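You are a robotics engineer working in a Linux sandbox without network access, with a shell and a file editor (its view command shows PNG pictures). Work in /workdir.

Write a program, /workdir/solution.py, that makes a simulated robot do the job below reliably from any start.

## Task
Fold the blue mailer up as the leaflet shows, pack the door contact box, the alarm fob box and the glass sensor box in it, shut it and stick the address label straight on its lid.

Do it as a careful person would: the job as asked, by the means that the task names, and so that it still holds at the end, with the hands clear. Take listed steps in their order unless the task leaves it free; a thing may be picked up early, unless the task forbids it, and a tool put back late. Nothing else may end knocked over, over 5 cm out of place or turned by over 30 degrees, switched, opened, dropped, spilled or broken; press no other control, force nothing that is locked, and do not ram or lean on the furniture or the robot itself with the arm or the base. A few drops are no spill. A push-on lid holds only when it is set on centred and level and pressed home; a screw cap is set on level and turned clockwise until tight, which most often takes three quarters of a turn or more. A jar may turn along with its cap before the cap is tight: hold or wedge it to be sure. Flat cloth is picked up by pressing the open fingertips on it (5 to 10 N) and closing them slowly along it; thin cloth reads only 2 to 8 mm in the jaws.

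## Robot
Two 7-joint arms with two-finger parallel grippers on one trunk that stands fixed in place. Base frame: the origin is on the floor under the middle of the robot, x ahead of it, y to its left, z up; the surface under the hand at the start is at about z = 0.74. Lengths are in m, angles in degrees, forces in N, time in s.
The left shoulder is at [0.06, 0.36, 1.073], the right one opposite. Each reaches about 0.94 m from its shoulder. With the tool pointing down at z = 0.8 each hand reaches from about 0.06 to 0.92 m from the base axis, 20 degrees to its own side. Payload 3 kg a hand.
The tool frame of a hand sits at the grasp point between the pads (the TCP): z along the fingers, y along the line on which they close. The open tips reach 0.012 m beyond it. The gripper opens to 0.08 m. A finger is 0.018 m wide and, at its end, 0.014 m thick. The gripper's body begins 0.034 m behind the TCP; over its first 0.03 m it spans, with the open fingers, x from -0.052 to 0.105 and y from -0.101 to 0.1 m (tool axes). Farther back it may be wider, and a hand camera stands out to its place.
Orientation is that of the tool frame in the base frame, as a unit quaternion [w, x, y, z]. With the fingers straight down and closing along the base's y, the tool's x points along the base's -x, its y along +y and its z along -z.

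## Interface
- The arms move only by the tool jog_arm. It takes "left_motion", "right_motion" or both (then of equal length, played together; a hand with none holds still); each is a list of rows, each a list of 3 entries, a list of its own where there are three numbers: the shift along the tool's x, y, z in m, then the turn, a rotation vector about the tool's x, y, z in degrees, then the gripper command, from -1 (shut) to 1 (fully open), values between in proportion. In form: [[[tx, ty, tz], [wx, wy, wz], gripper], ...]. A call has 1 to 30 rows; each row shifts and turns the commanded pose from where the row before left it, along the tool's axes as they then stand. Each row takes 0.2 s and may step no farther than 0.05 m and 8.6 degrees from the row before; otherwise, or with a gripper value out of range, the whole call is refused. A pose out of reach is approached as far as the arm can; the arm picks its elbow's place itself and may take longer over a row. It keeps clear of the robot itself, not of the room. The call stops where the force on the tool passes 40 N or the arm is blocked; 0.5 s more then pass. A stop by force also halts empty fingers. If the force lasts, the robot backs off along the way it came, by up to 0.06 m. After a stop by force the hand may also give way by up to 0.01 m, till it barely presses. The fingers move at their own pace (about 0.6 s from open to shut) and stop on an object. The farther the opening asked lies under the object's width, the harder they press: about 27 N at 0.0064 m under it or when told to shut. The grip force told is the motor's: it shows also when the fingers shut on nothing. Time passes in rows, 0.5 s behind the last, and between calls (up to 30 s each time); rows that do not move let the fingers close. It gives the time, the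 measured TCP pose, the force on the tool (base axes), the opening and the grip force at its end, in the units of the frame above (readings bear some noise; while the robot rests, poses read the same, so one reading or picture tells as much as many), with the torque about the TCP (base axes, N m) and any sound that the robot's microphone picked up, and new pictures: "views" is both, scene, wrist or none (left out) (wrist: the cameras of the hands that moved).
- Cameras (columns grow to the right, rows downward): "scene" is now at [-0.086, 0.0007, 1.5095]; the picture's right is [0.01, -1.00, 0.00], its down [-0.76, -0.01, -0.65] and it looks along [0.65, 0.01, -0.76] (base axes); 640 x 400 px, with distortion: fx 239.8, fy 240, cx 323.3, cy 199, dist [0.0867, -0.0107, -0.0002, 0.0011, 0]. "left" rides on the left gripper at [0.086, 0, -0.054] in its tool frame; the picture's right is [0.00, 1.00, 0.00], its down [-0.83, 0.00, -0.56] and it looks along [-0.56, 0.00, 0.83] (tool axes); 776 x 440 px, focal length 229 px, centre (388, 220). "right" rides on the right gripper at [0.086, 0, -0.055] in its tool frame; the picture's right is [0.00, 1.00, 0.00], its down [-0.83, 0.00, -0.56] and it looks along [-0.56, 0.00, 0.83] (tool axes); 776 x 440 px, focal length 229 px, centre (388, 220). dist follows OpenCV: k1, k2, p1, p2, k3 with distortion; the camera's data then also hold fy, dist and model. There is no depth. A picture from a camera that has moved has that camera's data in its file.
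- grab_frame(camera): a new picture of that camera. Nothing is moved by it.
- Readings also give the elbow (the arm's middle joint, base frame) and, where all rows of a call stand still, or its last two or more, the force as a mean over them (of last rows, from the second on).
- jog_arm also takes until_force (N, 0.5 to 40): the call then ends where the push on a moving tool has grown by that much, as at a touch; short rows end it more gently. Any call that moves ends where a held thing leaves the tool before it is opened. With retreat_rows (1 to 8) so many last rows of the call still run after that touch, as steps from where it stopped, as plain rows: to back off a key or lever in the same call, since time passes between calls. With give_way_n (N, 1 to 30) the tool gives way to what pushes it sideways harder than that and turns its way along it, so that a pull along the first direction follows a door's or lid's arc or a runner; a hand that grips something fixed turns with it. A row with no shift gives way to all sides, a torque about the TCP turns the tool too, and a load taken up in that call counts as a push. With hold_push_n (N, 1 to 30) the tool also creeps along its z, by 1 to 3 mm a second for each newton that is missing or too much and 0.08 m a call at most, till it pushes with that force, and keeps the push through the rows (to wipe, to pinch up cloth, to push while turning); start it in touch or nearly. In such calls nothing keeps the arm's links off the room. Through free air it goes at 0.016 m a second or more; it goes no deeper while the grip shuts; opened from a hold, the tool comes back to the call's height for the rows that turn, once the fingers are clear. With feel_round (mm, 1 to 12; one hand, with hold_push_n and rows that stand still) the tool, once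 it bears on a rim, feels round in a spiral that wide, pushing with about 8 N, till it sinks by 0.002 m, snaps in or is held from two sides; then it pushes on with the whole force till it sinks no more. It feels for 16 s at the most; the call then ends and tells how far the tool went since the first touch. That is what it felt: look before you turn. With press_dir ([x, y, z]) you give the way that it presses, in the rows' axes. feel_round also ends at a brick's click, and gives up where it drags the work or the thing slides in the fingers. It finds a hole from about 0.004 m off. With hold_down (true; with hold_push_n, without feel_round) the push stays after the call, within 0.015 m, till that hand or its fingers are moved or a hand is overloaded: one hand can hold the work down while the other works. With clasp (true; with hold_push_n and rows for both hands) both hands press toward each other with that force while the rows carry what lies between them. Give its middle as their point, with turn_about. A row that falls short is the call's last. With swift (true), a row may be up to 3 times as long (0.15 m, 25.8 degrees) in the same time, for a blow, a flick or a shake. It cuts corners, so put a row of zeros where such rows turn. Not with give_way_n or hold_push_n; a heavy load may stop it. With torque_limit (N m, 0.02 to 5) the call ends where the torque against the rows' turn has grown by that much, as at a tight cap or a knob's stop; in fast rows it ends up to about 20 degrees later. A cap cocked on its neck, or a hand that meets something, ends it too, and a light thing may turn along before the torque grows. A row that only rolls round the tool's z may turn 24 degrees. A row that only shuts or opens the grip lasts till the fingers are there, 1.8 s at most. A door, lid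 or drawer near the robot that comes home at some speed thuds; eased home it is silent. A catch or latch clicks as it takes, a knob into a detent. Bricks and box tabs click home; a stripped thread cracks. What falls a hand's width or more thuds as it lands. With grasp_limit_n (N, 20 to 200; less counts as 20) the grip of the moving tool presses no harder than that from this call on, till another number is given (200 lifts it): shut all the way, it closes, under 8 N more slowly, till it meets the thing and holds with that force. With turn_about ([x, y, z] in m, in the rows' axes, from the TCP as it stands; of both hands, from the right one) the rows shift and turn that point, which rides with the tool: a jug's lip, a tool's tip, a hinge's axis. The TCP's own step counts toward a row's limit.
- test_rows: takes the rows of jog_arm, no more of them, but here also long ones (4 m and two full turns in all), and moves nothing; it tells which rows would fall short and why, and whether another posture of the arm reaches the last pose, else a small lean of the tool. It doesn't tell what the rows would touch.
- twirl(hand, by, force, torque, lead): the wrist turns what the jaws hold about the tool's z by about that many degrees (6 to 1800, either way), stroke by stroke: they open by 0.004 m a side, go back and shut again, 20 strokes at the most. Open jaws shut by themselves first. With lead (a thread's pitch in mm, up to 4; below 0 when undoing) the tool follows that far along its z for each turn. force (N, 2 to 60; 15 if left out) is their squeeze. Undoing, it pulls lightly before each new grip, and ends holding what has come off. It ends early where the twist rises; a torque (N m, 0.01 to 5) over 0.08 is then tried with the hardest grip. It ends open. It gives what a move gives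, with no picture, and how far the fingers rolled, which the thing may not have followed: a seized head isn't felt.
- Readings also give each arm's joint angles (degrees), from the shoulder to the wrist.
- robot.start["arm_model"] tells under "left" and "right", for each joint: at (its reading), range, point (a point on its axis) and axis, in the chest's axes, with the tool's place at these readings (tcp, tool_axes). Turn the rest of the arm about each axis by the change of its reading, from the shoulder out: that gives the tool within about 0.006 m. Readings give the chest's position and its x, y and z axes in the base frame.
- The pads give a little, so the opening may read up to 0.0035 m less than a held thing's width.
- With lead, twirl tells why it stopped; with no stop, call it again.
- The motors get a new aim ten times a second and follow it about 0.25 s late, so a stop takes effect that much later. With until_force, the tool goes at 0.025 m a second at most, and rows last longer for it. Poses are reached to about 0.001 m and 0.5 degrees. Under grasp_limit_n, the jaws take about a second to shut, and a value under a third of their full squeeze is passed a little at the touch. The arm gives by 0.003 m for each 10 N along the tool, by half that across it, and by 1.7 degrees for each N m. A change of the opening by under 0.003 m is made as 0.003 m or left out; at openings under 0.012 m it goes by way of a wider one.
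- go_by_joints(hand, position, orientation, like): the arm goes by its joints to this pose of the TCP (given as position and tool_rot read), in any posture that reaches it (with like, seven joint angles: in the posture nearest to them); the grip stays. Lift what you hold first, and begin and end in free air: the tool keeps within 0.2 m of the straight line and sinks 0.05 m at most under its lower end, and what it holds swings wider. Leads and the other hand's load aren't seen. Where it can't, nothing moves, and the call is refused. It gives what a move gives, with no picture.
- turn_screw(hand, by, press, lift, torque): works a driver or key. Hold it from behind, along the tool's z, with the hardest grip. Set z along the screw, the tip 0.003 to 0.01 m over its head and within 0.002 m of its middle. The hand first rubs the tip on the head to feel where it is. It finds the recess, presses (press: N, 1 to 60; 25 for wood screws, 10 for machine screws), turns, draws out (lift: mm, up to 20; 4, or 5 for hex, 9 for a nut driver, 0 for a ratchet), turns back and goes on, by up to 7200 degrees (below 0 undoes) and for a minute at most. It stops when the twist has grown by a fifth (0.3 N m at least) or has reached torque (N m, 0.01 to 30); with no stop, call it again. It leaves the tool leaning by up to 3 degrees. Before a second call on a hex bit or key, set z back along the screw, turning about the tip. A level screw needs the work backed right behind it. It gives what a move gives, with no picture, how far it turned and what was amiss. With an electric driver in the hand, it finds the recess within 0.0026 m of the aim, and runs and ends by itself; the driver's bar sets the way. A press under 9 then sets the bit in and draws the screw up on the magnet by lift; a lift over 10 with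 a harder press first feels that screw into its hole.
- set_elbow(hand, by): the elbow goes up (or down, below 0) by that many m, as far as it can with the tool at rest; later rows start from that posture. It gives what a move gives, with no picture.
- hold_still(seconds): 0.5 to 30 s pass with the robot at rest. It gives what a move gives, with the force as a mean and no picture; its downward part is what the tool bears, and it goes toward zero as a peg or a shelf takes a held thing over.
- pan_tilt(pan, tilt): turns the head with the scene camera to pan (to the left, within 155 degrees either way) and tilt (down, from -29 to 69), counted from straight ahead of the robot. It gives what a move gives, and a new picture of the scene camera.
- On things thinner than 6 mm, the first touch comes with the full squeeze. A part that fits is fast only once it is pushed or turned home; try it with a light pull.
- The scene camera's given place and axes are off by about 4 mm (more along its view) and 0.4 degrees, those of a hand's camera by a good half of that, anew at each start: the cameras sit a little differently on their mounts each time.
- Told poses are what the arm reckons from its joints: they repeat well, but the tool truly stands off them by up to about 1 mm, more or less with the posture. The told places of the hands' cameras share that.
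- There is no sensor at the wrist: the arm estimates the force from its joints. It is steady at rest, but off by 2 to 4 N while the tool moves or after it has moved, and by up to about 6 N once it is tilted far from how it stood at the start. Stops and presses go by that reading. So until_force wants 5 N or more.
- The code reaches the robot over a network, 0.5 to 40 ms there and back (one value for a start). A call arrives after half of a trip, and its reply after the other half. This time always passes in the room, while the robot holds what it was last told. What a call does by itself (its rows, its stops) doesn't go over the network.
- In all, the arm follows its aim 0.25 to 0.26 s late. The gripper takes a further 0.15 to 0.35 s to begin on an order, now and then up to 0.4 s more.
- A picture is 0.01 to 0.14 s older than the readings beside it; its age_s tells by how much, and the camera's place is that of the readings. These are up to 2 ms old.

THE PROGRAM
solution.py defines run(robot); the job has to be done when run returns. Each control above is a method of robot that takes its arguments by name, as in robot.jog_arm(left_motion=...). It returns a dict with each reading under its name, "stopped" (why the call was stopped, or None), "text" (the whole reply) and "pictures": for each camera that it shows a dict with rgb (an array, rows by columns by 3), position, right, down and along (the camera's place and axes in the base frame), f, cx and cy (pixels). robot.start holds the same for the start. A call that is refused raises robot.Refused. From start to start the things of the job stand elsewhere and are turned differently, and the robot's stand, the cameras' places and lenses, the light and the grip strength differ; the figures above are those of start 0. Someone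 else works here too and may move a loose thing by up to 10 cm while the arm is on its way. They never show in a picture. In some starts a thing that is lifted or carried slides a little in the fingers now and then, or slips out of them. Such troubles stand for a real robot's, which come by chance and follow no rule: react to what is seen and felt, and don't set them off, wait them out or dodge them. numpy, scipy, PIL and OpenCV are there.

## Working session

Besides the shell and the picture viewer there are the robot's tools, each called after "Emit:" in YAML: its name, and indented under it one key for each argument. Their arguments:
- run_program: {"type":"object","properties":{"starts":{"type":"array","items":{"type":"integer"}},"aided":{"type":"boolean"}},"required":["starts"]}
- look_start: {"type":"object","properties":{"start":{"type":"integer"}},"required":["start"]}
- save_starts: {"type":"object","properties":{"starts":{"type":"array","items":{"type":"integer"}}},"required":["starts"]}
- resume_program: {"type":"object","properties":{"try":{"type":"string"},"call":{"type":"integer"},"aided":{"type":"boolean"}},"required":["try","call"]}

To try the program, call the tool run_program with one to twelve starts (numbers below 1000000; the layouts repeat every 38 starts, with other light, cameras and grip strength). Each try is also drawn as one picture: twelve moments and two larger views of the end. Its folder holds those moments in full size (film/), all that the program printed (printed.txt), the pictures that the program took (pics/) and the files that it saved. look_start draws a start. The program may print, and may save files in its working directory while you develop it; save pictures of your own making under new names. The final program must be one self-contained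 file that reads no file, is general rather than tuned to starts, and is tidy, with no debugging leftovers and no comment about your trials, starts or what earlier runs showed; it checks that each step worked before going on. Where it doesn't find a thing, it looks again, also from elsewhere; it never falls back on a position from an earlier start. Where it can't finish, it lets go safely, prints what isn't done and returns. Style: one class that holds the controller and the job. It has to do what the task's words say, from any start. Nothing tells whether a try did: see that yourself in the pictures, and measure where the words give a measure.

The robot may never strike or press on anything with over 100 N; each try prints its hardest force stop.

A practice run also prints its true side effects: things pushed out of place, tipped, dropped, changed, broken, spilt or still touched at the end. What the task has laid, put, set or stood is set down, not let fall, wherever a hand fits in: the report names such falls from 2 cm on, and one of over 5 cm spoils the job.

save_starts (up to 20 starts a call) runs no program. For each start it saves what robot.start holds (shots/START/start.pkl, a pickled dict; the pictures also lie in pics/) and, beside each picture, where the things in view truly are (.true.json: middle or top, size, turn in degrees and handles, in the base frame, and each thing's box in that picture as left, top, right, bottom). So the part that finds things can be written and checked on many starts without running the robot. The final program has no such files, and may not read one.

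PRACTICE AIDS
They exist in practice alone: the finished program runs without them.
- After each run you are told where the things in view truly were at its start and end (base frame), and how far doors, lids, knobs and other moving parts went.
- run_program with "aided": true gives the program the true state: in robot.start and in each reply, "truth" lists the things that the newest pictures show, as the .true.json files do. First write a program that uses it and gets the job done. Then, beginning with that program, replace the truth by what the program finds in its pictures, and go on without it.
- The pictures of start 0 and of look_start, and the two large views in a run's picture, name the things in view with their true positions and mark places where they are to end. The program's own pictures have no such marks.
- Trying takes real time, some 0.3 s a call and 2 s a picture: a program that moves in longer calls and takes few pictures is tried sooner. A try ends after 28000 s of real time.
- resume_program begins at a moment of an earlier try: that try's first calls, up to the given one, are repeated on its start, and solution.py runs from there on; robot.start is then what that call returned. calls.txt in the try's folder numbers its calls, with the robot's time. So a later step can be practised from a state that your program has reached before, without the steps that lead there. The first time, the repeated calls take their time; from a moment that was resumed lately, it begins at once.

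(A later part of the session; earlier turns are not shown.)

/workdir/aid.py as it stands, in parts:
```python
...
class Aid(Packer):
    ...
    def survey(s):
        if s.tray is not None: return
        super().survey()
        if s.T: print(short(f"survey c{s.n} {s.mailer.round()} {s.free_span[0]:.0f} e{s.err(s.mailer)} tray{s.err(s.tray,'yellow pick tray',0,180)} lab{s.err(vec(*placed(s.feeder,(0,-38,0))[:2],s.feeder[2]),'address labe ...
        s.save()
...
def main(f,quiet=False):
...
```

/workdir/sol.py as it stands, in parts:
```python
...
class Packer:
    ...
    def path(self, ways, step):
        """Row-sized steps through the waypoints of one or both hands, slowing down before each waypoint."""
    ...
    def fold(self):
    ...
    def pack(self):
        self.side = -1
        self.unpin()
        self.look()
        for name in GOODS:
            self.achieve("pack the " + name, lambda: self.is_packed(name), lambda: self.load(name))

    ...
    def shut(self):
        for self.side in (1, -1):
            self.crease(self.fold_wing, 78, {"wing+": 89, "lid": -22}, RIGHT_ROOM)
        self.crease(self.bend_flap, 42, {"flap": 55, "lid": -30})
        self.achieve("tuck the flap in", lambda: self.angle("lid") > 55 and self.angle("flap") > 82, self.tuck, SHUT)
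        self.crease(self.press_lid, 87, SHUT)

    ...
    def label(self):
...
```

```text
Could not pack the door contact box at this try: the mailer is not in sight
Stopped: the mailer is not in sight. Not done: pack the boxes, shut the mailer, label the lid

start 1047: the program ran to its end; ended at 287 s after 108 calls; force stops 0; side effects: none; picture: runs/076_start1047/film.png
truly, at the start (base frame, m): blue mailer middle [0.37, -0.011, 0.741], turned -80.0 degrees; door contact box middle [0.486, 0.494, 0.753], turned 133.0 degrees; blue mailer inside top [0.374, -0.01, 0.743], turned -80.0 degrees; alarm fob box middle [0.432, 0.438, 0.752], turned 136.0 degrees; glass sensor box middle [0.379, 0.381, 0.753], turned 140.0 degrees; address label middle [0.465, -0.321, 0.815], turned -116.0 degrees; yellow pick tray middle [0.432, 0.438, 0.746], turned 136.0 degrees; blue mailer right back ear middle [0.483, -0.109, 0.741], turned to 0.0 degrees (shut 90.0, open 0.0); blue mailer back wall middle [0.463, 0.006, 0.741], turned to -0.0 degrees (shut 90.0, open 0.0); blue mailer right lid wing middle [0.574, -0.084, 0.741], turned to 0.0 degrees (shut 90.0, open 0.0); blue mailer lid middle [0.555, 0.023, 0.741], turned to -0.0 degrees (shut 90.0, open 0.0); blue mailer right outer wall middle [0.393, -0.138, 0.741], turned to -0.0 degrees (shut 90.0, open 0.0); blue mailer right wall top middle [0.4, -0.176, 0.741], turned to 0.0 degrees (shut 90.0, open 0.0); blue mailer right inner wall middle [0.407, -0.214, 0.741], turned to 0.0 degrees (shut 90.0, open 0.0); blue mailer left back ear middle [0.441, 0.12, 0.741], turned to 0.0 degrees (shut 90.0, open 0.0); blue mailer tuck flap middle [0.642, 0.039, 0.741], turned to -0.0 degrees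 (shut 90.0, open 0.0)
truly, at the end (base frame, m): blue mailer middle [0.445, 0.018, 0.799], turned -89.0 degrees; door contact box middle [0.486, 0.494, 0.753], turned 133.0 degrees; blue mailer inside top [0.449, 0.018, 0.797], turned -89.0 degrees; alarm fob box middle [0.432, 0.438, 0.752], turned 136.0 degrees; glass sensor box middle [0.379, 0.381, 0.753], turned 140.0 degrees; address label middle [0.465, -0.321, 0.815], turned -116.0 degrees; blue mailer left front ear middle [0.428, 0.132, 0.882], turned to -20.0 degrees (shut 90.0, open 0.0); blue mailer right front ear middle [0.432, -0.097, 0.882], turned to -20.0 degrees (shut 90.0, open 0.0); blue mailer front wall middle [0.438, 0.017, 0.877], turned to 70.8 degrees (shut 90.0, open 0.0); blue mailer right wall top middle [0.448, -0.15, 0.799], turned to 0.1 degrees (shut 90.0, open 0.0); blue mailer left outer wall middle [0.443, 0.147, 0.799], turned to -0.0 degrees (shut 90.0, open 0.0); blue mailer left wall top middle [0.443, 0.185, 0.799], turned to 0.0 degrees (shut 90.0, open 0.0); blue mailer right inner wall middle [0.448, -0.188, 0.799], turned to 0.1 degrees (shut 90.0, open 0.0); blue mailer right outer wall middle [0.447, -0.111, 0.799], turned to -0.2 degrees (shut 90.0, open 0.0); blue mailer left inner wall middle [0.442, 0.224, 0.799], turned to -0.0 degrees (shut 90.0, open 0.0); blue mailer left back ear middle [0.508, 0.135, 0.753], turned to -9.2 degrees (shut 90.0, open 0.0)
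truly, parts that move: blue mailer right back ear turns from 90 (shut) to 0 (open) degrees: 0 at the start, -32.7 to 0.1 on the way, -14.2 at the end; blue mailer back wall turns from 90 (shut) to 0 (open) degrees: -0 at the start, -0 to 84.8 on the way, 73 at the end; blue mailer right lid wing turns from 90 (shut) to 0 (open) degrees: 0 at the start, 0 to 0.1 on the way, 0.1 at the end; blue mailer lid turns from 90 (shut) to 0 (open) degrees: -0 at the start, -65 to 6.9 on the way, -21.4 at the end; blue mailer right outer wall turns from 90 (shut) to 0 (open) degrees: -0 at the start, -5.1 to 0.3 on the way, -0.2 at the end; blue mailer right wall top turns from 90 (shut) to 0 (open) degrees: 0 at the start, -0.2 to 1.4 on the way, 0.1 at the end; blue mailer right inner wall turns from 90 (shut) to 0 (open) degrees: 0 at the start, 0 to 2.3 on the way, 0.1 at the end; blue mailer left back ear turns from 90 (shut) to 0 (open) degrees: 0 at the start, -32.7 to 0 on the way, -9.2 at the end
Could not fold the crease back ear- at this try: the mailer is not in sight
Stopped: the mailer is not in sight. Not done: fold the mailer, pack the boxes, shut the mailer, label the lid

start 1050: the program ran to its end; ended at 282 s after 107 calls; force stops 1, the hardest at 40 N; side effects: none; picture: runs/076_start1050/film.png
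truly, at the start (base frame, m): blue mailer middle [0.391, 0.045, 0.741], turned -113.0 degrees; door contact box middle [0.44, 0.562, 0.753], turned -155.0 degrees; blue mailer inside top [0.395, 0.043, 0.743], turned -113.0 degrees; alarm fob box middle [0.477, 0.494, 0.752], turned -152.0 degrees; glass sensor box middle [0.514, 0.425, 0.753], turned -148.0 degrees; address label middle [0.465, -0.282, 0.815], turned -75.0 degrees; yellow pick tray middle [0.477, 0.494, 0.746], turned -152.0 degrees; blue mailer back wall middle [0.478, 0.008, 0.741], turned to -0.0 degrees (shut 90.0, open 0.0); blue mailer lid middle [0.564, -0.027, 0.741], turned to -0.0 degrees (shut 90.0, open 0.0); blue mailer left lid wing middle [0.606, 0.073, 0.741], turned to 0.0 degrees (shut 90.0, open 0.0); blue mailer left back ear middle [0.521, 0.116, 0.741], turned to 0.0 degrees (shut 90.0, open 0.0); blue mailer right lid wing middle [0.522, -0.128, 0.741], turned to 0.0 degrees (shut 90.0, open 0.0); blue mailer tuck flap middle [0.646, -0.062, 0.741], turned to -0.0 degrees (shut 90.0, open 0.0); blue mailer right back ear middle [0.432, -0.099, 0.741], turned to 0.0 degrees (shut 90.0, open 0.0); blue mailer left outer wall middle [0.44, 0.164, 0.741], turned to -0.0 degrees (shut 90.0, open 0.0); blue mailer left inner wall middle [0.47, 0.235, 0.741], turned to 0.0 degrees (shut 90.0, open 0.0)
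truly, at the end (base frame, m): blue mailer middle [0.388, 0.108, 0.793], turned -97.0 degrees; door contact box middle [0.44, 0.562, 0.753], turned -155.0 degrees; blue mailer inside top [0.391, 0.108, 0.79], turned -97.0 degrees; alarm fob box middle [0.477, 0.494, 0.752], turned -152.0 degrees; glass sensor box middle [0.514, 0.425, 0.753], turned -148.0 degrees; address label middle [0.465, -0.282, 0.815], turned -75.0 degrees; blue mailer left front ear middle [0.385, 0.225, 0.873], turned to -13.1 degrees (shut 90.0, open 0.0); blue mailer front wall middle [0.375, 0.11, 0.871], turned to 69.1 degrees (shut 90.0, open 0.0); blue mailer right front ear middle [0.355, -0.004, 0.873], turned to -13.2 degrees (shut 90.0, open 0.0); blue mailer left outer wall middle [0.405, 0.236, 0.793], turned to 0.4 degrees (shut 90.0, open 0.0); blue mailer left wall top middle [0.41, 0.275, 0.793], turned to -0.2 degrees (shut 90.0, open 0.0); blue mailer right inner wall middle [0.36, -0.096, 0.792], turned to 0.0 degrees (shut 90.0, open 0.0); blue mailer right wall top middle [0.365, -0.058, 0.792], turned to -0.3 degrees (shut 90.0, open 0.0); blue mailer right outer wall middle [0.371, -0.019, 0.793], turned to -0.5 degrees (shut 90.0, open 0.0); blue mailer left inner wall middle [0.415, 0.313, 0.793], turned to -0.1 degrees (shut 90.0, open 0.0); blue mailer left back ear middle [0.469, 0.215, 0.75], turned to -3.8 degrees (shut 90.0, open 0.0)
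truly, parts that move: blue mailer back wall turns from 90 (shut) to 0 (open) degrees: -0 at the start, -0 to 83.5 on the way, 74.4 at the end; blue mailer lid turns from 90 (shut) to 0 (open) degrees: -0 at the start, -63.8 to 6.1 on the way, -18.1 at the end; blue mailer left lid wing turns from 90 (shut) to 0 (open) degrees: 0 at the start, -27 to 59.5 on the way, -3.8 at the end; blue mailer left back ear turns from 90 (shut) to 0 (open) degrees: 0 at the start, -28.1 to 0.1 on the way, -3.8 at the end; blue mailer right lid wing turns from 90 (shut) to 0 (open) degrees: 0 at the start, 0 to 0.1 on the way, 0.1 at the end; blue mailer tuck flap turns from 90 (shut) to 0 (open) degrees: -0 at the start, -0 to 0.1 on the way, 0.1 at the end; blue mailer right back ear turns from 90 (shut) to 0 (open) degrees: 0 at the start, -28.1 to 0.1 on the way, -12.2 at the end; blue mailer left outer wall turns from 90 (shut) to 0 (open) degrees: -0 at the start, -0 to 1 on the way, 0.4 at the end
Could not make room at this try: stopped in row 26 (left hand): the force on the tool passed its limit at 40 N (the readings are from after the stop); the commanded pose is now the measured one
Could not fold the crease back ear- at this try: the mailer is not in sight
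Stopped: the mailer is not in sight. Not done: fold the mailer, pack the boxes, shut the mailer, label the lid

start 1037: the program ran to its end; ended at 1192 s after 490 calls; force stops 1, the hardest at 40 N; side effects: none; picture: runs/076_start1037/film.png
truly, at the start (base frame, m): blue mailer middle [0.558, -0.083, 0.741], turned -122.0 degrees; door contact box middle [0.723, 0.266, 0.753], turned 3.0 degrees; blue mailer inside top [0.561, -0.085, 0.743], turned -122.0 degrees; alarm fob box middle [0.714, 0.343, 0.752], turned 7.0 degrees; glass sensor box middle [0.705, 0.421, 0.753], turned 10.0 degrees; address label middle [0.581, -0.433, 0.815], turned -87.0 degrees; blue mailer right outer wall middle [0.49, -0.192, 0.741], turned to -0.0 degrees (shut 90.0, open 0.0); blue mailer front wall middle [0.478, -0.033, 0.741], turned to 0.0 degrees (shut 90.0, open 0.0); blue mailer right front ear middle [0.417, -0.132, 0.741], turned to -0.0 degrees (shut 90.0, open 0.0); blue mailer right wall top middle [0.469, -0.225, 0.741], turned to -0.0 degrees (shut 90.0, open 0.0); blue mailer right back ear middle [0.575, -0.231, 0.741], turned to 0.0 degrees (shut 90.0, open 0.0); blue mailer back wall middle [0.638, -0.133, 0.741], turned to -0.0 degrees (shut 90.0, open 0.0); blue mailer right inner wall middle [0.449, -0.257, 0.741], turned to 0.0 degrees (shut 90.0, open 0.0); blue mailer left front ear middle [0.54, 0.065, 0.741], turned to -0.0 degrees (shut 90.0, open 0.0); blue mailer left outer wall middle [0.626, 0.027, 0.741], turned to -0.0 degrees (shut 90.0, open 0.0); yellow pick tray middle [0.714, 0.343, 0.746], turned 7.0 degrees
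truly, at the end (base frame, m): address label middle [0.504, 0.069, 0.812], turned -90.0 degrees; blue mailer right wall top middle [0.507, -0.022, 0.813], turned to 79.4 degrees (shut 90.0, open 0.0); blue mailer left wall top middle [0.506, 0.159, 0.813], turned to 78.2 degrees (shut 90.0, open 0.0); blue mailer right lid wing middle [0.508, -0.014, 0.784], turned to 89.2 degrees (shut 90.0, open 0.0); blue mailer left lid wing middle [0.507, 0.151, 0.784], turned to 89.2 degrees (shut 90.0, open 0.0); blue mailer right outer wall middle [0.507, -0.025, 0.777], turned to 89.7 degrees (shut 90.0, open 0.0); blue mailer right inner wall middle [0.507, -0.018, 0.779], turned to 99.9 degrees (shut 90.0, open 0.0); blue mailer left inner wall middle [0.506, 0.155, 0.779], turned to 101.1 degrees (shut 90.0, open 0.0); blue mailer left outer wall middle [0.505, 0.162, 0.777], turned to 89.7 degrees (shut 90.0, open 0.0); blue mailer lid middle [0.507, 0.069, 0.81], turned to 91.5 degrees (shut 90.0, open 0.0); blue mailer front wall middle [0.447, 0.068, 0.777], turned to 89.4 degrees (shut 90.0, open 0.0); blue mailer back wall middle [0.565, 0.069, 0.777], turned to 90.8 degrees (shut 90.0, open 0.0); yellow pick tray middle [0.714, 0.343, 0.746], turned 7.0 degrees
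truly, parts that move: blue mailer right outer wall turns from 90 (shut) to 0 (open) degrees: -0 at the start, -2 to 90.4 on the way, 89.7 at the end; blue mailer front wall turns from 90 (shut) to 0 (open) degrees: 0 at the start, 0 to 147.1 on the way, 89.4 at the end; blue mailer right front ear turns from 90 (shut) to 0 (open) degrees: -0 at the start, -27.9 to 151.4 on the way, 89.5 at the end; blue mailer right wall top turns from 90 (shut) to 0 (open) degrees: -0 at the start, -0.2 to 92.1 on the way, 79.4 at the end; blue mailer right back ear turns from 90 (shut) to 0 (open) degrees: 0 at the start, -27.5 to 153.3 on the way, 89.5 at the end; blue mailer back wall turns from 90 (shut) to 0 (open) degrees: -0 at the start, -0 to 91.1 on the way, 90.8 at the end; blue mailer right inner wall turns from 90 (shut) to 0 (open) degrees: 0 at the start, 0 to 135.6 on the way, 99.9 at the end; blue mailer left front ear turns from 90 (shut) to 0 (open) degrees: -0 at the start, -27.9 to 161.5 on the way, 89.5 at the end
Could not fold the crease back at this try: the finger has missed the edge of the card
Could not fold the crease back at this try: stopped in row 12 (left hand): the arm was blocked (hand on something outside); the commanded pose is now the measured one
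Could not fold the crease outer+ at this try: stopped in row 4 (left hand): the force on the tool passed its limit at 40 N (the readings are from after the stop); the commanded pose is now the measured one
The mailer is folded, packed, shut and labelled.

start 1043: the program ran to its end; ended at 1154 s after 471 calls; force stops 2, the hardest at 40 N; side effects: none; picture: runs/076_start1043/film.png
truly, at the start (base frame, m): blue mailer middle [0.597, -0.14, 0.741], turned -111.0 degrees; door contact box middle [0.644, 0.242, 0.753], turned 43.0 degrees; blue mailer inside top [0.601, -0.141, 0.743], turned -111.0 degrees; alarm fob box middle [0.587, 0.296, 0.752], turned 46.0 degrees; glass sensor box middle [0.531, 0.35, 0.753], turned 49.0 degrees; address label middle [0.647, -0.49, 0.815], turned -83.0 degrees; yellow pick tray middle [0.587, 0.296, 0.746], turned 46.0 degrees; blue mailer right outer wall middle [0.551, -0.26, 0.741], turned to -0.0 degrees (shut 90.0, open 0.0); blue mailer right front ear middle [0.468, -0.215, 0.741], turned to -0.0 degrees (shut 90.0, open 0.0); blue mailer right wall top middle [0.537, -0.297, 0.741], turned to 0.0 degrees (shut 90.0, open 0.0); blue mailer front wall middle [0.509, -0.106, 0.741], turned to 0.0 degrees (shut 90.0, open 0.0); blue mailer right inner wall middle [0.523, -0.332, 0.741], turned to 0.0 degrees (shut 90.0, open 0.0); blue mailer right back ear middle [0.642, -0.282, 0.741], turned to 0.0 degrees (shut 90.0, open 0.0); blue mailer left inner wall middle [0.672, 0.052, 0.741], turned to 0.0 degrees (shut 90.0, open 0.0); blue mailer back wall middle [0.686, -0.174, 0.741], turned to -0.0 degrees (shut 90.0, open 0.0); blue mailer left wall top middle [0.658, 0.017, 0.741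], turned to 0.0 degrees (shut 90.0, open 0.0)
truly, at the end (base frame, m): address label middle [0.469, -0.019, 0.812], turned -91.0 degrees; blue mailer right wall top middle [0.458, -0.108, 0.813], turned to 79.2 degrees (shut 90.0, open 0.0); blue mailer left wall top middle [0.458, 0.072, 0.813], turned to 78.0 degrees (shut 90.0, open 0.0); blue mailer right lid wing middle [0.46, -0.101, 0.784], turned to 89.2 degrees (shut 90.0, open 0.0); blue mailer left lid wing middle [0.46, 0.064, 0.784], turned to 89.2 degrees (shut 90.0, open 0.0); blue mailer right outer wall middle [0.458, -0.112, 0.777], turned to 89.7 degrees (shut 90.0, open 0.0); blue mailer right inner wall middle [0.458, -0.105, 0.779], turned to 100.1 degrees (shut 90.0, open 0.0); blue mailer left inner wall middle [0.458, 0.068, 0.779], turned to 101.3 degrees (shut 90.0, open 0.0); blue mailer left outer wall middle [0.458, 0.075, 0.777], turned to 89.7 degrees (shut 90.0, open 0.0); blue mailer lid middle [0.459, -0.018, 0.81], turned to 91.5 degrees (shut 90.0, open 0.0); blue mailer front wall middle [0.399, -0.018, 0.777], turned to 89.4 degrees (shut 90.0, open 0.0); blue mailer back wall middle [0.517, -0.018, 0.777], turned to 90.7 degrees (shut 90.0, open 0.0); yellow pick tray middle [0.587, 0.296, 0.746], turned 46.0 degrees
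truly, parts that move: blue mailer right outer wall turns from 90 (shut) to 0 (open) degrees: -0 at the start, -3.9 to 90.4 on the way, 89.7 at the end; blue mailer right front ear turns from 90 (shut) to 0 (open) degrees: -0 at the start, -27.9 to 152.5 on the way, 89.5 at the end; blue mailer right wall top turns from 90 (shut) to 0 (open) degrees: 0 at the start, -0.2 to 92.1 on the way, 79.2 at the end; blue mailer front wall turns from 90 (shut) to 0 (open) degrees: 0 at the start, 0 to 147.1 on the way, 89.4 at the end; blue mailer right inner wall turns from 90 (shut) to 0 (open) degrees: 0 at the start, 0 to 135.6 on the way, 100.1 at the end; blue mailer right back ear turns from 90 (shut) to 0 (open) degrees: 0 at the start, -21.4 to 150.6 on the way, 89.5 at the end; blue mailer left inner wall turns from 90 (shut) to 0 (open) degrees: 0 at the start, 0 to 125.4 on the way, 101.3 at the end; blue mailer back wall turns from 90 (shut) to 0 (open) degrees: -0 at the start, -0 to 91.1 on the way, 90.7 at the end
Could not fold the crease outer+ at this try: stopped in row 4 (left hand): the force on the tool passed its limit at 40 N (the readings are from after the stop); the commanded pose is now the measured one
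Could not tuck the flap in at this try: stopped in row 7 (right hand): the force on the tool passed its limit at 40 N (the readings are from after the stop); the commanded pose is now the measured one
The mailer is folded, packed, shut and labelled.

start 1051: the program ran to its end; ended at 1198 s after 509 calls; force stops 1, the hardest at 40 N; side effects: none; picture: runs/076_start1051/film.png
truly, at the start (base frame, m): blue mailer middle [0.558, -0.027, 0.741], turned -138.0 degrees; door contact box middle [0.53, 0.371, 0.753], turned 169.0 degrees; blue mailer inside top [0.561, -0.03, 0.743], turned -138.0 degrees; alarm fob box middle [0.52, 0.294, 0.752], turned 173.0 degrees; glass sensor box middle [0.51, 0.216, 0.753], turned 176.0 degrees; address label middle [0.535, -0.495, 0.815], turned -101.0 degrees; yellow pick tray middle [0.52, 0.294, 0.746], turned 173.0 degrees; blue mailer right back ear middle [0.535, -0.174, 0.741], turned to 0.0 degrees (shut 90.0, open 0.0); blue mailer right outer wall middle [0.463, -0.114, 0.741], turned to -0.0 degrees (shut 90.0, open 0.0); blue mailer left front ear middle [0.582, 0.12, 0.741], turned to -0.0 degrees (shut 90.0, open 0.0); blue mailer back wall middle [0.622, -0.097, 0.741], turned to -0.0 degrees (shut 90.0, open 0.0); blue mailer right wall top middle [0.435, -0.14, 0.741], turned to 0.0 degrees (shut 90.0, open 0.0); blue mailer right lid wing middle [0.605, -0.238, 0.741], turned to 0.0 degrees (shut 90.0, open 0.0); blue mailer right inner wall middle [0.406, -0.166, 0.741], turned to 0.0 degrees (shut 90.0, open 0.0); blue mailer lid middle [0.685, -0.165, 0.741], turned to -0.0 degrees (shut 90.0, open 0.0); blue mailer right front ear middle [0.41, -0.036, 0.741], turned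 to -0.0 degrees (shut 90.0, open 0.0)
truly, at the end (base frame, m): address label middle [0.487, -0.003, 0.812], turned -91.0 degrees; blue mailer left wall top middle [0.487, 0.085, 0.813], turned to 78.7 degrees (shut 90.0, open 0.0); blue mailer right wall top middle [0.489, -0.095, 0.813], turned to 79.2 degrees (shut 90.0, open 0.0); blue mailer left lid wing middle [0.488, 0.077, 0.784], turned to 89.2 degrees (shut 90.0, open 0.0); blue mailer right lid wing middle [0.49, -0.087, 0.784], turned to 89.2 degrees (shut 90.0, open 0.0); blue mailer left outer wall middle [0.486, 0.088, 0.777], turned to 89.7 degrees (shut 90.0, open 0.0); blue mailer left inner wall middle [0.487, 0.081, 0.779], turned to 100.7 degrees (shut 90.0, open 0.0); blue mailer right outer wall middle [0.489, -0.099, 0.777], turned to 89.7 degrees (shut 90.0, open 0.0); blue mailer right inner wall middle [0.488, -0.092, 0.779], turned to 100.2 degrees (shut 90.0, open 0.0); blue mailer lid middle [0.488, -0.005, 0.81], turned to 91.5 degrees (shut 90.0, open 0.0); blue mailer back wall middle [0.546, -0.004, 0.777], turned to 90.7 degrees (shut 90.0, open 0.0); blue mailer front wall middle [0.428, -0.006, 0.777], turned to 89.4 degrees (shut 90.0, open 0.0); yellow pick tray middle [0.52, 0.294, 0.746], turned 173.0 degrees; label feeder middle [0.572, -0.503, 0.777], turned -101.0 degrees
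truly, parts that move: blue mailer right back ear turns from 90 (shut) to 0 (open) degrees: 0 at the start, -23.9 to 152.2 on the way, 89.5 at the end; blue mailer right outer wall turns from 90 (shut) to 0 (open) degrees: -0 at the start, -3 to 90.4 on the way, 89.7 at the end; blue mailer left front ear turns from 90 (shut) to 0 (open) degrees: -0 at the start, -27.9 to 163.3 on the way, 89.6 at the end; blue mailer back wall turns from 90 (shut) to 0 (open) degrees: -0 at the start, -0 to 91.1 on the way, 90.7 at the end; blue mailer right wall top turns from 90 (shut) to 0 (open) degrees: 0 at the start, -0.2 to 91 on the way, 79.2 at the end; blue mailer right lid wing turns from 90 (shut) to 0 (open) degrees: 0 at the start, 0 to 158.6 on the way, 89.2 at the end; blue mailer right inner wall turns from 90 (shut) to 0 (open) degrees: 0 at the start, 0 to 131.2 on the way, 100.2 at the end; blue mailer lid turns from 90 (shut) to 0 (open) degrees: -0 at the start, -67.2 to 91.5 on the way, 91.5 at the end
Could not fold the crease outer+ at this try: stopped in row 4 (left hand): the force on the tool passed its limit at 40 N (the readings are from after the stop); the commanded pose is now the measured one
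Could not pack the door contact box at this try: a finger has met something
The mailer is folded, packed, shut and labelled.

start 1062: the program ran to its end; ended at 1244 s after 494 calls; force stops 1, the hardest at 41 N; side effects: none; picture: runs/076_start1062/film.png
truly, at the start (base frame, m): blue mailer middle [0.499, -0.023, 0.741], turned -72.0 degrees; door contact box middle [0.361, 0.368, 0.753], turned -99.0 degrees; blue mailer inside top [0.503, -0.022, 0.743], turned -72.0 degrees; alarm fob box middle [0.438, 0.36, 0.752], turned -96.0 degrees; glass sensor box middle [0.516, 0.351, 0.753], turned -93.0 degrees; address label middle [0.452, -0.339, 0.815], turned -90.0 degrees; blue mailer right wall top middle [0.552, -0.182, 0.741], turned to 0.0 degrees (shut 90.0, open 0.0); blue mailer right outer wall middle [0.54, -0.145, 0.741], turned to -0.0 degrees (shut 90.0, open 0.0); blue mailer right inner wall middle [0.564, -0.218, 0.741], turned to 0.0 degrees (shut 90.0, open 0.0); blue mailer right back ear middle [0.624, -0.104, 0.741], turned to 0.0 degrees (shut 90.0, open 0.0); blue mailer right front ear middle [0.447, -0.163, 0.741], turned to -0.0 degrees (shut 90.0, open 0.0); label feeder middle [0.49, -0.339, 0.777], turned -90.0 degrees; blue mailer back wall middle [0.589, 0.007, 0.741], turned to -0.0 degrees (shut 90.0, open 0.0); blue mailer front wall middle [0.41, -0.053, 0.741], turned to 0.0 degrees (shut 90.0, open 0.0); blue mailer right lid wing middle [0.711, -0.067, 0.741], turned to 0.0 degrees (shut 90.0, open 0.0); yellow pick tray middle [0.438, 0.36, 0.746], turned -96.0 degrees
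truly, at the end (base frame, m): address label middle [0.443, 0.111, 0.812], turned -91.0 degrees; blue mailer left wall top middle [0.445, 0.202, 0.813], turned to 78.9 degrees (shut 90.0, open 0.0); blue mailer right wall top middle [0.446, 0.022, 0.813], turned to 79.5 degrees (shut 90.0, open 0.0); blue mailer left lid wing middle [0.447, 0.195, 0.784], turned to 89.2 degrees (shut 90.0, open 0.0); blue mailer right lid wing middle [0.447, 0.03, 0.784], turned to 89.2 degrees (shut 90.0, open 0.0); blue mailer left outer wall middle [0.445, 0.206, 0.777], turned to 89.7 degrees (shut 90.0, open 0.0); blue mailer left inner wall middle [0.445, 0.199, 0.779], turned to 100.4 degrees (shut 90.0, open 0.0); blue mailer right outer wall middle [0.446, 0.019, 0.777], turned to 89.7 degrees (shut 90.0, open 0.0); blue mailer right inner wall middle [0.446, 0.026, 0.779], turned to 99.8 degrees (shut 90.0, open 0.0); blue mailer lid middle [0.446, 0.112, 0.81], turned to 91.5 degrees (shut 90.0, open 0.0); blue mailer back wall middle [0.504, 0.113, 0.777], turned to 90.8 degrees (shut 90.0, open 0.0); blue mailer front wall middle [0.386, 0.112, 0.777], turned to 89.4 degrees (shut 90.0, open 0.0); yellow pick tray middle [0.438, 0.36, 0.746], turned -96.0 degrees; label feeder middle [0.49, -0.339, 0.777], turned -90.0 degrees
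truly, parts that move: blue mailer right wall top turns from 90 (shut) to 0 (open) degrees: 0 at the start, -0.1 to 91.3 on the way, 79.5 at the end; blue mailer right outer wall turns from 90 (shut) to 0 (open) degrees: -0 at the start, -2.1 to 90.4 on the way, 89.7 at the end; blue mailer right inner wall turns from 90 (shut) to 0 (open) degrees: 0 at the start, 0 to 139.6 on the way, 99.8 at the end; blue mailer right back ear turns from 90 (shut) to 0 (open) degrees: 0 at the start, -28.6 to 155 on the way, 89.5 at the end; blue mailer right front ear turns from 90 (shut) to 0 (open) degrees: -0 at the start, -44.6 to 151.2 on the way, 89.5 at the end; blue mailer back wall turns from 90 (shut) to 0 (open) degrees: -0 at the start, -0 to 91.1 on the way, 90.8 at the end; blue mailer front wall turns from 90 (shut) to 0 (open) degrees: 0 at the start, 0 to 151.3 on the way, 89.4 at the end; blue mailer right lid wing turns from 90 (shut) to 0 (open) degrees: 0 at the start, 0 to 156.1 on the way, 89.2 at the end
Could not fold the crease outer+ at this try: stopped in row 4 (left hand): the force on the tool passed its limit at 41 N (the readings are from after the stop); the commanded pose is now the measured one
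The mailer is folded, packed, shut and labelled.

start 1030: the program ran to its end; ended at 1117 s after 452 calls; force stops 2, the hardest at 40 N; side effects: none; picture: runs/076_start1030/film.png
truly, at the start (base frame, m): blue mailer middle [0.461, -0.162, 0.741], turned -104.0 degrees; door contact box middle [0.498, 0.29, 0.753], turned -100.0 degrees; blue mailer inside top [0.465, -0.163, 0.743], turned -104.0 degrees; alarm fob box middle [0.575, 0.28, 0.752], turned -97.0 degrees; glass sensor box middle [0.653, 0.27, 0.753], turned -94.0 degrees; address label middle [0.58, -0.468, 0.815], turned -104.0 degrees; blue mailer right back ear middle [0.523, -0.298, 0.741], turned to 0.0 degrees (shut 90.0, open 0.0); blue mailer back wall middle [0.553, -0.185, 0.741], turned to -0.0 degrees (shut 90.0, open 0.0); yellow pick tray middle [0.575, 0.28, 0.746], turned -97.0 degrees; blue mailer right outer wall middle [0.43, -0.287, 0.741], turned to -0.0 degrees (shut 90.0, open 0.0); blue mailer right lid wing middle [0.616, -0.313, 0.741], turned to 0.0 degrees (shut 90.0, open 0.0); blue mailer right wall top middle [0.42, -0.325, 0.741], turned to 0.0 degrees (shut 90.0, open 0.0); blue mailer lid middle [0.643, -0.208, 0.741], turned to -0.0 degrees (shut 90.0, open 0.0); blue mailer right inner wall middle [0.411, -0.362, 0.741], turned to 0.0 degrees (shut 90.0, open 0.0); blue mailer right front ear middle [0.342, -0.252, 0.741], turned to -0.0 degrees (shut 90.0, open 0.0); blue mailer left inner wall middle [0.512, 0.038, 0.741], turned to 0.0 degrees (shut 90.0, open 0.0)
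truly, at the end (base frame, m): address label middle [0.465, 0.07, 0.812], turned -93.0 degrees; blue mailer left wall top middle [0.463, 0.162, 0.813], turned to 79.1 degrees (shut 90.0, open 0.0); blue mailer right wall top middle [0.461, -0.018, 0.813], turned to 76.4 degrees (shut 90.0, open 0.0); blue mailer left lid wing middle [0.466, 0.154, 0.784], turned to 89.2 degrees (shut 90.0, open 0.0); blue mailer right lid wing middle [0.465, -0.01, 0.784], turned to 89.2 degrees (shut 90.0, open 0.0); blue mailer right inner wall middle [0.461, -0.014, 0.779], turned to 102.8 degrees (shut 90.0, open 0.0); blue mailer left outer wall middle [0.463, 0.166, 0.777], turned to 89.7 degrees (shut 90.0, open 0.0); blue mailer left inner wall middle [0.463, 0.158, 0.779], turned to 100.2 degrees (shut 90.0, open 0.0); blue mailer right outer wall middle [0.461, -0.021, 0.777], turned to 89.7 degrees (shut 90.0, open 0.0); blue mailer lid middle [0.464, 0.072, 0.81], turned to 92.8 degrees (shut 90.0, open 0.0); blue mailer back wall middle [0.521, 0.072, 0.777], turned to 89.5 degrees (shut 90.0, open 0.0); blue mailer front wall middle [0.403, 0.072, 0.777], turned to 89.2 degrees (shut 90.0, open 0.0); yellow pick tray middle [0.575, 0.28, 0.746], turned -97.0 degrees
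truly, parts that move: blue mailer right back ear turns from 90 (shut) to 0 (open) degrees: 0 at the start, -26.7 to 151 on the way, 89.5 at the end; blue mailer back wall turns from 90 (shut) to 0 (open) degrees: -0 at the start, -0 to 91.1 on the way, 89.5 at the end; blue mailer right outer wall turns from 90 (shut) to 0 (open) degrees: -0 at the start, -4.1 to 90.4 on the way, 89.7 at the end; blue mailer right lid wing turns from 90 (shut) to 0 (open) degrees: 0 at the start, 0 to 158.3 on the way, 89.2 at the end; blue mailer right wall top turns from 90 (shut) to 0 (open) degrees: 0 at the start, -0.2 to 91.5 on the way, 76.4 at the end; blue mailer lid turns from 90 (shut) to 0 (open) degrees: -0 at the start, -67.5 to 93.2 on the way, 92.8 at the end; blue mailer right inner wall turns from 90 (shut) to 0 (open) degrees: 0 at the start, 0 to 136.4 on the way, 102.8 at the end; blue mailer right front ear turns from 90 (shut) to 0 (open) degrees: -0 at the start, -27.9 to 152.4 on the way, 89.5 at the end
Could not fold the crease outer+ at this try: stopped in row 3 (left hand): the force on the tool passed its limit at 40 N (the readings are from after the stop); the commanded pose is now the measured one
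Could not fold the crease outer+ at this try: stopped in row 4 (left hand): the force on the tool passed its limit at 40 N (the readings are from after the stop); the commanded pose is now the measured one
The mailer is folded, packed, shut and labelled.
```

```bash
cd /workdir; ls runs/076_start1043; head -c 1500 runs/076_start1043/calls.txt; echo; grep -n -i "stop" runs/076_start1043/calls.txt | head; cat jl.py; cat lg.sh; cat aid.py
```

```text
calls.txt
film
film.png
pics
printed.txt
solution.py
1 1.9 s jog_arm
2 2.0 s grab_frame
3 2.1 s grab_frame
4 6.4 s jog_arm
5 6.5 s grab_frame
6 6.6 s grab_frame
7 12.4 s jog_arm
8 15.9 s jog_arm
9 17.3 s jog_arm
10 19.0 s jog_arm
11 19.0 s grab_frame
12 24.3 s jog_arm
13 27.6 s jog_arm
14 29.8 s jog_arm
15 36.3 s jog_arm
16 40.4 s jog_arm
17 42.0 s jog_arm
18 48.5 s jog_arm
19 54.0 s jog_arm
20 56.2 s jog_arm
21 59.7 s hold_still
22 66.3 s jog_arm
23 67.6 s jog_arm
24 70.8 s jog_arm
25 75.1 s jog_arm
26 79.6 s jog_arm
27 79.7 s grab_frame
28 79.8 s grab_frame
29 84.5 s jog_arm
30 86.9 s jog_arm
31 88.4 s jog_arm
32 94.2 s jog_arm
33 95.7 s jog_arm
34 99.0 s jog_arm
35 101.4 s jog_arm
36 103.0 s go_by_joints
37 103.0 s grab_frame
38 103.1 s grab_frame
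39 107.9 s jog_arm
40 111.5 s jog_arm
41 112.8 s jog_arm
42 114.5 s jog_arm
43 114.6 s grab_frame
44 120.7 s jog_arm
45 124.3 s jog_arm
46 127.7 s jog_arm
47 134.2 s jog_arm
48 137.4 s jog_arm
49 138.9 s jog_arm
50 144.6 s jog_arm
51 146.8 s jog_arm
52 148.3 s jog_arm
53 149.7 s jog_arm
54 152.6 s jog_arm
55 156.1 s jog_arm
56 161.3 s jog_arm
57 164.8 s jog_arm
58 166.1 s jog_arm
59 167.9 s jog_arm
60 174.4 s jog_arm
61 180.6 s jog_arm
62 181.9 s jog_arm
63 184.8 s jog_arm
64 189.0 s jog_arm
65 192.5 s jog_arm
66 196.1 s jog_arm
67 197.4 s jog_arm
68 199.1 s jog_arm
69 205.7 s jog_arm
70 212.2 s jog_arm
71 212.9 s jog_arm
72 214.4 s jog_arm
73 215.9 s jog_arm
74 217.5 s jog_arm
75 219.0 s jog_arm
76 220.5 s jog_arm
77 222.1 s jog_arm
78 225.6 s hold_still
79 232.2 s jog_arm
80 235.
import pickle,sys,numpy as np
run,st,a,b=sys.argv[1],sys.argv[2],int(sys.argv[3]),int(sys.argv[4])
f=open(f'runs/{run}_start{st}/joints.pkl','rb')
while True:
    try: n,who,c,k,q0,q1,stopped,F=pickle.load(f)
    except EOFError: break
    if a<=n<=b:
        print(n,'%s:%d'%who[0] if who else '',c[:7],' '.join(f'{key[0]}{len(v)}' for key,v in k.items() if key.endswith('motion')),*[key[:8] for key in k if not key.endswith('motion')][:1],' '.join(h[0]+str(np.round(F[h]).astype(int).tolist()).replace(' ','') for h in F),(stopped or '')[:32], *([h[0]+str(np.round(q1[h]).astype(int).tolist()).replace(' ','') for h in F] if len(sys.argv)>5 else []))
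#!/bin/bash
# lg.sh run start [lines]
sed -E 's/^L (fold|shut|pack|label|None)? ?//; s/Could not (fold the crease )?/!/; s/ at this try//; s/\(the readings.*//; s/the force on the tool passed its limit/F/; s/[rl]\.tip[+-]\/(tab|Ri|Li) -?[0-9]+,? ?//g; s/^   >> /> /' runs/$1_start$2/log.txt | grep -v '^door\|^end' | tail -${3:-99} | cut -c1-210
import sys,pickle,os,traceback,time,inspect
from sol import *
import model
np.set_printoptions(suppress=True,precision=1,linewidth=200)
NAMES={'front wall':'front','back wall':'back','lid':'lid','tuck flap':'flap'}; SH={'front':'F','back':'B','lid':'L','flap':'T'}
for w,s,S in (('right','+','R'),('left','-','L')):
    for n,k,c in (('outer wall','outer','o'),('wall top','top','t'),('inner wall','inner','i'),('front ear','front ear','f'),('back ear','back ear','b'),('lid wing','wing','w')):
        NAMES[w+' '+n]=k+s; SH[k+s]=S+c
def short(o): return ' '.join(o.split()).replace('[ ','[').replace('. ',' ').replace('.]',']').replace(' ]',']')
SKIP=('move','feel','bear','check_grip','go','leave','grip','withdraw','push','<lambda>','prepared','from_easier_side','achieve','crease','look','press')
class Aid(Packer):
    trace=()   # functions whose moves are logged
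    stop=None
    def __init__(s,robot):
        s.T={}; s.n=0; s.said=''; s.last={}; s.depth=0
        super().__init__(robot); s.keep(robot.start)
        s.id=str(int(abs(sum(robot.start['pictures']['scene']['position']))*1e5)) if 'scene' in robot.start.get('pictures',{}) else ''
    def keep(s,r):
        for t in r.get('truth') or []: s.T[t['name']]=t
    def who(s): return [(f.function,f.lineno) for f in inspect.stack(0) if f.filename.endswith('sol.py') and f.function not in SKIP+('call',)]
    def call(s,c,**k):
        q0={h:s.now[h+'_joint angles'] for h in HANDS}
        r=super().call(c,**k); s.n+=1; s.keep(r)
        if c!='grab_frame':
            with open('joints.pkl','ab') as f: pickle.dump((s.n,s.who()[:1],c,k,q0,{h:s.now[h+'_joint angles'] for h in HANDS},r['stopped'],{h:s.now[h+'_contact_force'] for h in HANDS}),f)
        for l in r.get('text','').split('\n'):
            if not l.startswith(('clock','left_','right_','chest','head','left joints','right joints','truth','picture')) and l.strip() and 'as much as was asked' not in l and l!='taken' and 'left the tool' not in l and 'stops so far' not in l and 'stopped in row' not in l: print('   >>',s.n,s.who()[:1],l[:110])
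        if c=='jog_arm' and s.trace:
            w=s.who()
            if w and w[0][0] in s.trace: s.note('  %s:%d'%w[0])
        return r
    chunk=0
    def move(s,near=None,far=None,step=40.,**o):
        w=s.who() if s.chunk else []
        if w and w[0][0] in s.trace and far is None and isinstance(near,list) and len(near)>1 and not o:
            k=1 if len(near)<10 else s.chunk
            for i in range(0,len(near),k): super().move(near[i:i+k],None,step)
            return False
        return super().move(near,far,step,**o)
    def true_angles(s): return {NAMES[n[12:]]:t['now'] for n,t in s.T.items() if n[12:] in NAMES}
    def tp(s,n='blue mailer'):
        t=s.T[n]; return vec(t['centre'][0]*1000,t['centre'][1]*1000,t['yaw'])
    def err(s,p,n='blue mailer',add=0,mod=360):
        if n not in s.T: return '?'
        t=s.tp(n)+(0,0,add); e=local(t,(*p[:2],0)); e[2]=(p[2]-t[2]+mod/2)%mod-mod/2; return str(e.round(1))
    def look(s,expected=None):
        t=time.process_time(); s.depth+=1
        try: f=super().look(expected)
        finally: s.depth-=1
        w=[n for n,_ in s.who()]
        o=f"L {w[0] if w else ''} c{s.n} {f:.2f} "
        if s.T:
            a=s.true_angles(); est={**s.angles,**s.locked}; names={s.named(n) for n in expected or {}}
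            o+=f"e{s.err(s.mailer)} "+' '.join('%s%.0f/%.0f'%(SH[k],est.get(k,0),a[k]) for k in CREASES if k in a and (k in names or abs(a[k]-est.get(k,0))>5))
        else: o+=' '.join('%s%.0f'%(SH[s.named(k)],s.angle(k)) for k in expected or {})
        if 'make_room' in w or not s.T: o+=f' at{s.mailer.round()}'
        if w[:1]!=['pin'] or f<.75: print(short(o))
        if w[:1] not in(['pin'],['make_room'],['put']): s.save()
        if s.stop and s.stop(s): raise SystemExit
        return f
    def survey(s):
        if s.tray is not None: return
        super().survey()
        if s.T: print(short(f"survey c{s.n} {s.mailer.round()} {s.free_span[0]:.0f} e{s.err(s.mailer)} tray{s.err(s.tray,'yellow pick tray',0,180)} lab{s.err(vec(*placed(s.feeder,(0,-38,0))[:2],s.feeder[2]),'address label')}"))
        s.save()
    def approach(s,name,*a):
        v=super().approach(name,*a); n=name[4:].replace('label','address label')
        if s.T: print(short(f"A {n[:5]} c{s.n} {s.frame.round()} e{s.err(s.frame,n,0 if 'label' in n else 90,180)}"))
        return v
    def crowding(s,n,v):
        c=super().crowding(n,v)
        if c: print('crowd',round(c))
        return c
    def things(s):
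        if s.T: print(short(' '.join(f"{n[:4]}{local(s.tp(),vec(*s.T[n]['centre'])*1000).round()}{(s.T[n]['yaw']-s.tp()[2]+45)%90-45:+.0f}/{s.T[n]['tilt']}" for n in [*GOODS,'address label'] if n in s.T)))
    def note(s,text=''):
        a=s.true_angles(); o=f"{text} c{s.n} ["+' '.join('%s%.0f'%(SH[k],a[k]) for k in a if abs(a[k]-s.last.get(k,0))>=1.5)+']'
        s.last.update({k:v for k,v in a.items() if abs(v-s.last.get(k,0))>=1.5})
        if s.T: o+=' M'+s.err(s.mailer)
        for h in (s.near,s.far):
            t=f" {h[0]}{np.round(s.where(h),1)} f{np.round(s.force(h)).astype(int)} w{s.now[h+'_width']*1000:.0f}"
            key=t.split(' f')[0]
            if h==s.near or key!=s.said: o+=t
            if h==s.far: s.said=key
        print(short(o))
    def clr(s,lim=4):
        p=s.tp(); M=rz(p[2])
        print('   ~',model.clear({h[0]:(local(p,s.pose(h)[0]),M.T@s.pose(h)[1],s.now[h+'_width']*1000) for h in HANDS},{SH[k]:v for k,v in s.true_angles().items()},lim),s.q())
    def q(s): return ' '.join(h[0]+str(np.round(s.now[h+'_joint angles']).astype(int).tolist()).replace(' ','') for h in HANDS)
    def back_off(s):
        if s.T: s.note('  at'); s.clr()
        super().back_off()
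    def key(s): return '_'.join('%.0f'%(v*1e4) for h in HANDS for v in s.now[h+'_position'])+'_%.0f'%(s.now['clock']*10)
    def save(s):
        pickle.dump({k:v for k,v in s.__dict__.items() if k not in ('robot','now','trace','stop','chunk','move')}|{'views':[{k:(v.astype(np.float16) if k=='colour' else v) for k,v in w.items() if k not in('blue','white','black','brown')} for w in s.views]},open(f'/workdir/state/{s.key()}.pkl','wb'))
    def restore(s):
        if s.now['clock']>1:
            k=vec(*s.key().split('_')); F=sorted(os.listdir('/workdir/state'),key=lambda f:-os.path.getmtime('/workdir/state/'+f))
            f=min(F,key=lambda f:np.abs((vec(*f[:-4].split('_'))-k)*vec(1,1,1,1,1,1,3)).sum())
            s.__dict__.update(pickle.load(open('/workdir/state/'+f,'rb'))); print('resumed',s.n,k[-1],f[-9:-4])
            for w in s.views: w['colour']=w['colour'].astype(np.float32)
def main(f,quiet=False):
    def run(robot):
        b=Aid(robot); b.restore(); out=sys.stdout
        if quiet: sys.stdout=open('log.txt','w',buffering=1)
        try: f(b)
        except SystemExit: pass
        except Trouble as e:
            print('TROUBLE',e,[l.lineno for l in traceback.extract_tb(e.__traceback__)])
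            if b.T: b.note('at'); b.clr()
        b.things(); print('end',b.n,round(b.now['clock'])); sys.stdout=out
    return run
```

View /workdir/runs/076_start1047/film.png

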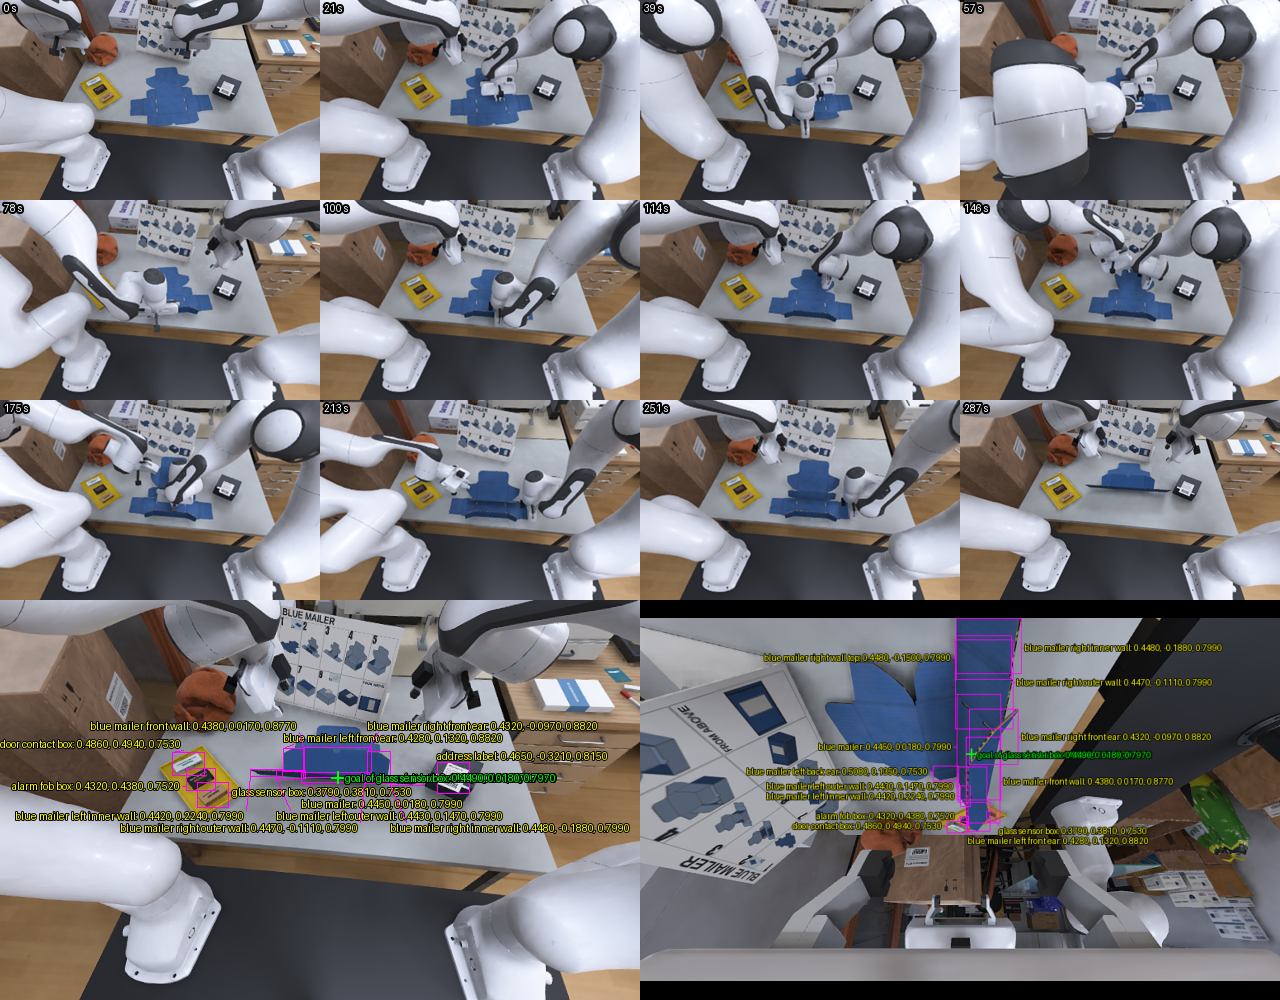

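```bash
cd /workdir; cat > solution.py <<'EOF'
import sys; sys.path.insert(0,'/workdir')
from aid import *
class All:
    def __contains__(s,x): return x not in ('view','survey','find')
def job(b):
    b.trace=All()
    b.survey(); b.fold(); b.pack(); b.shut(); b.label()
run=main(job,True)
EOF
cp solution.py drv_all.py; ls runs/076_start1047/pics | tail -5
```

```text
133_right.png
137_left.json
137_left.png
138_right.json
138_right.png
```

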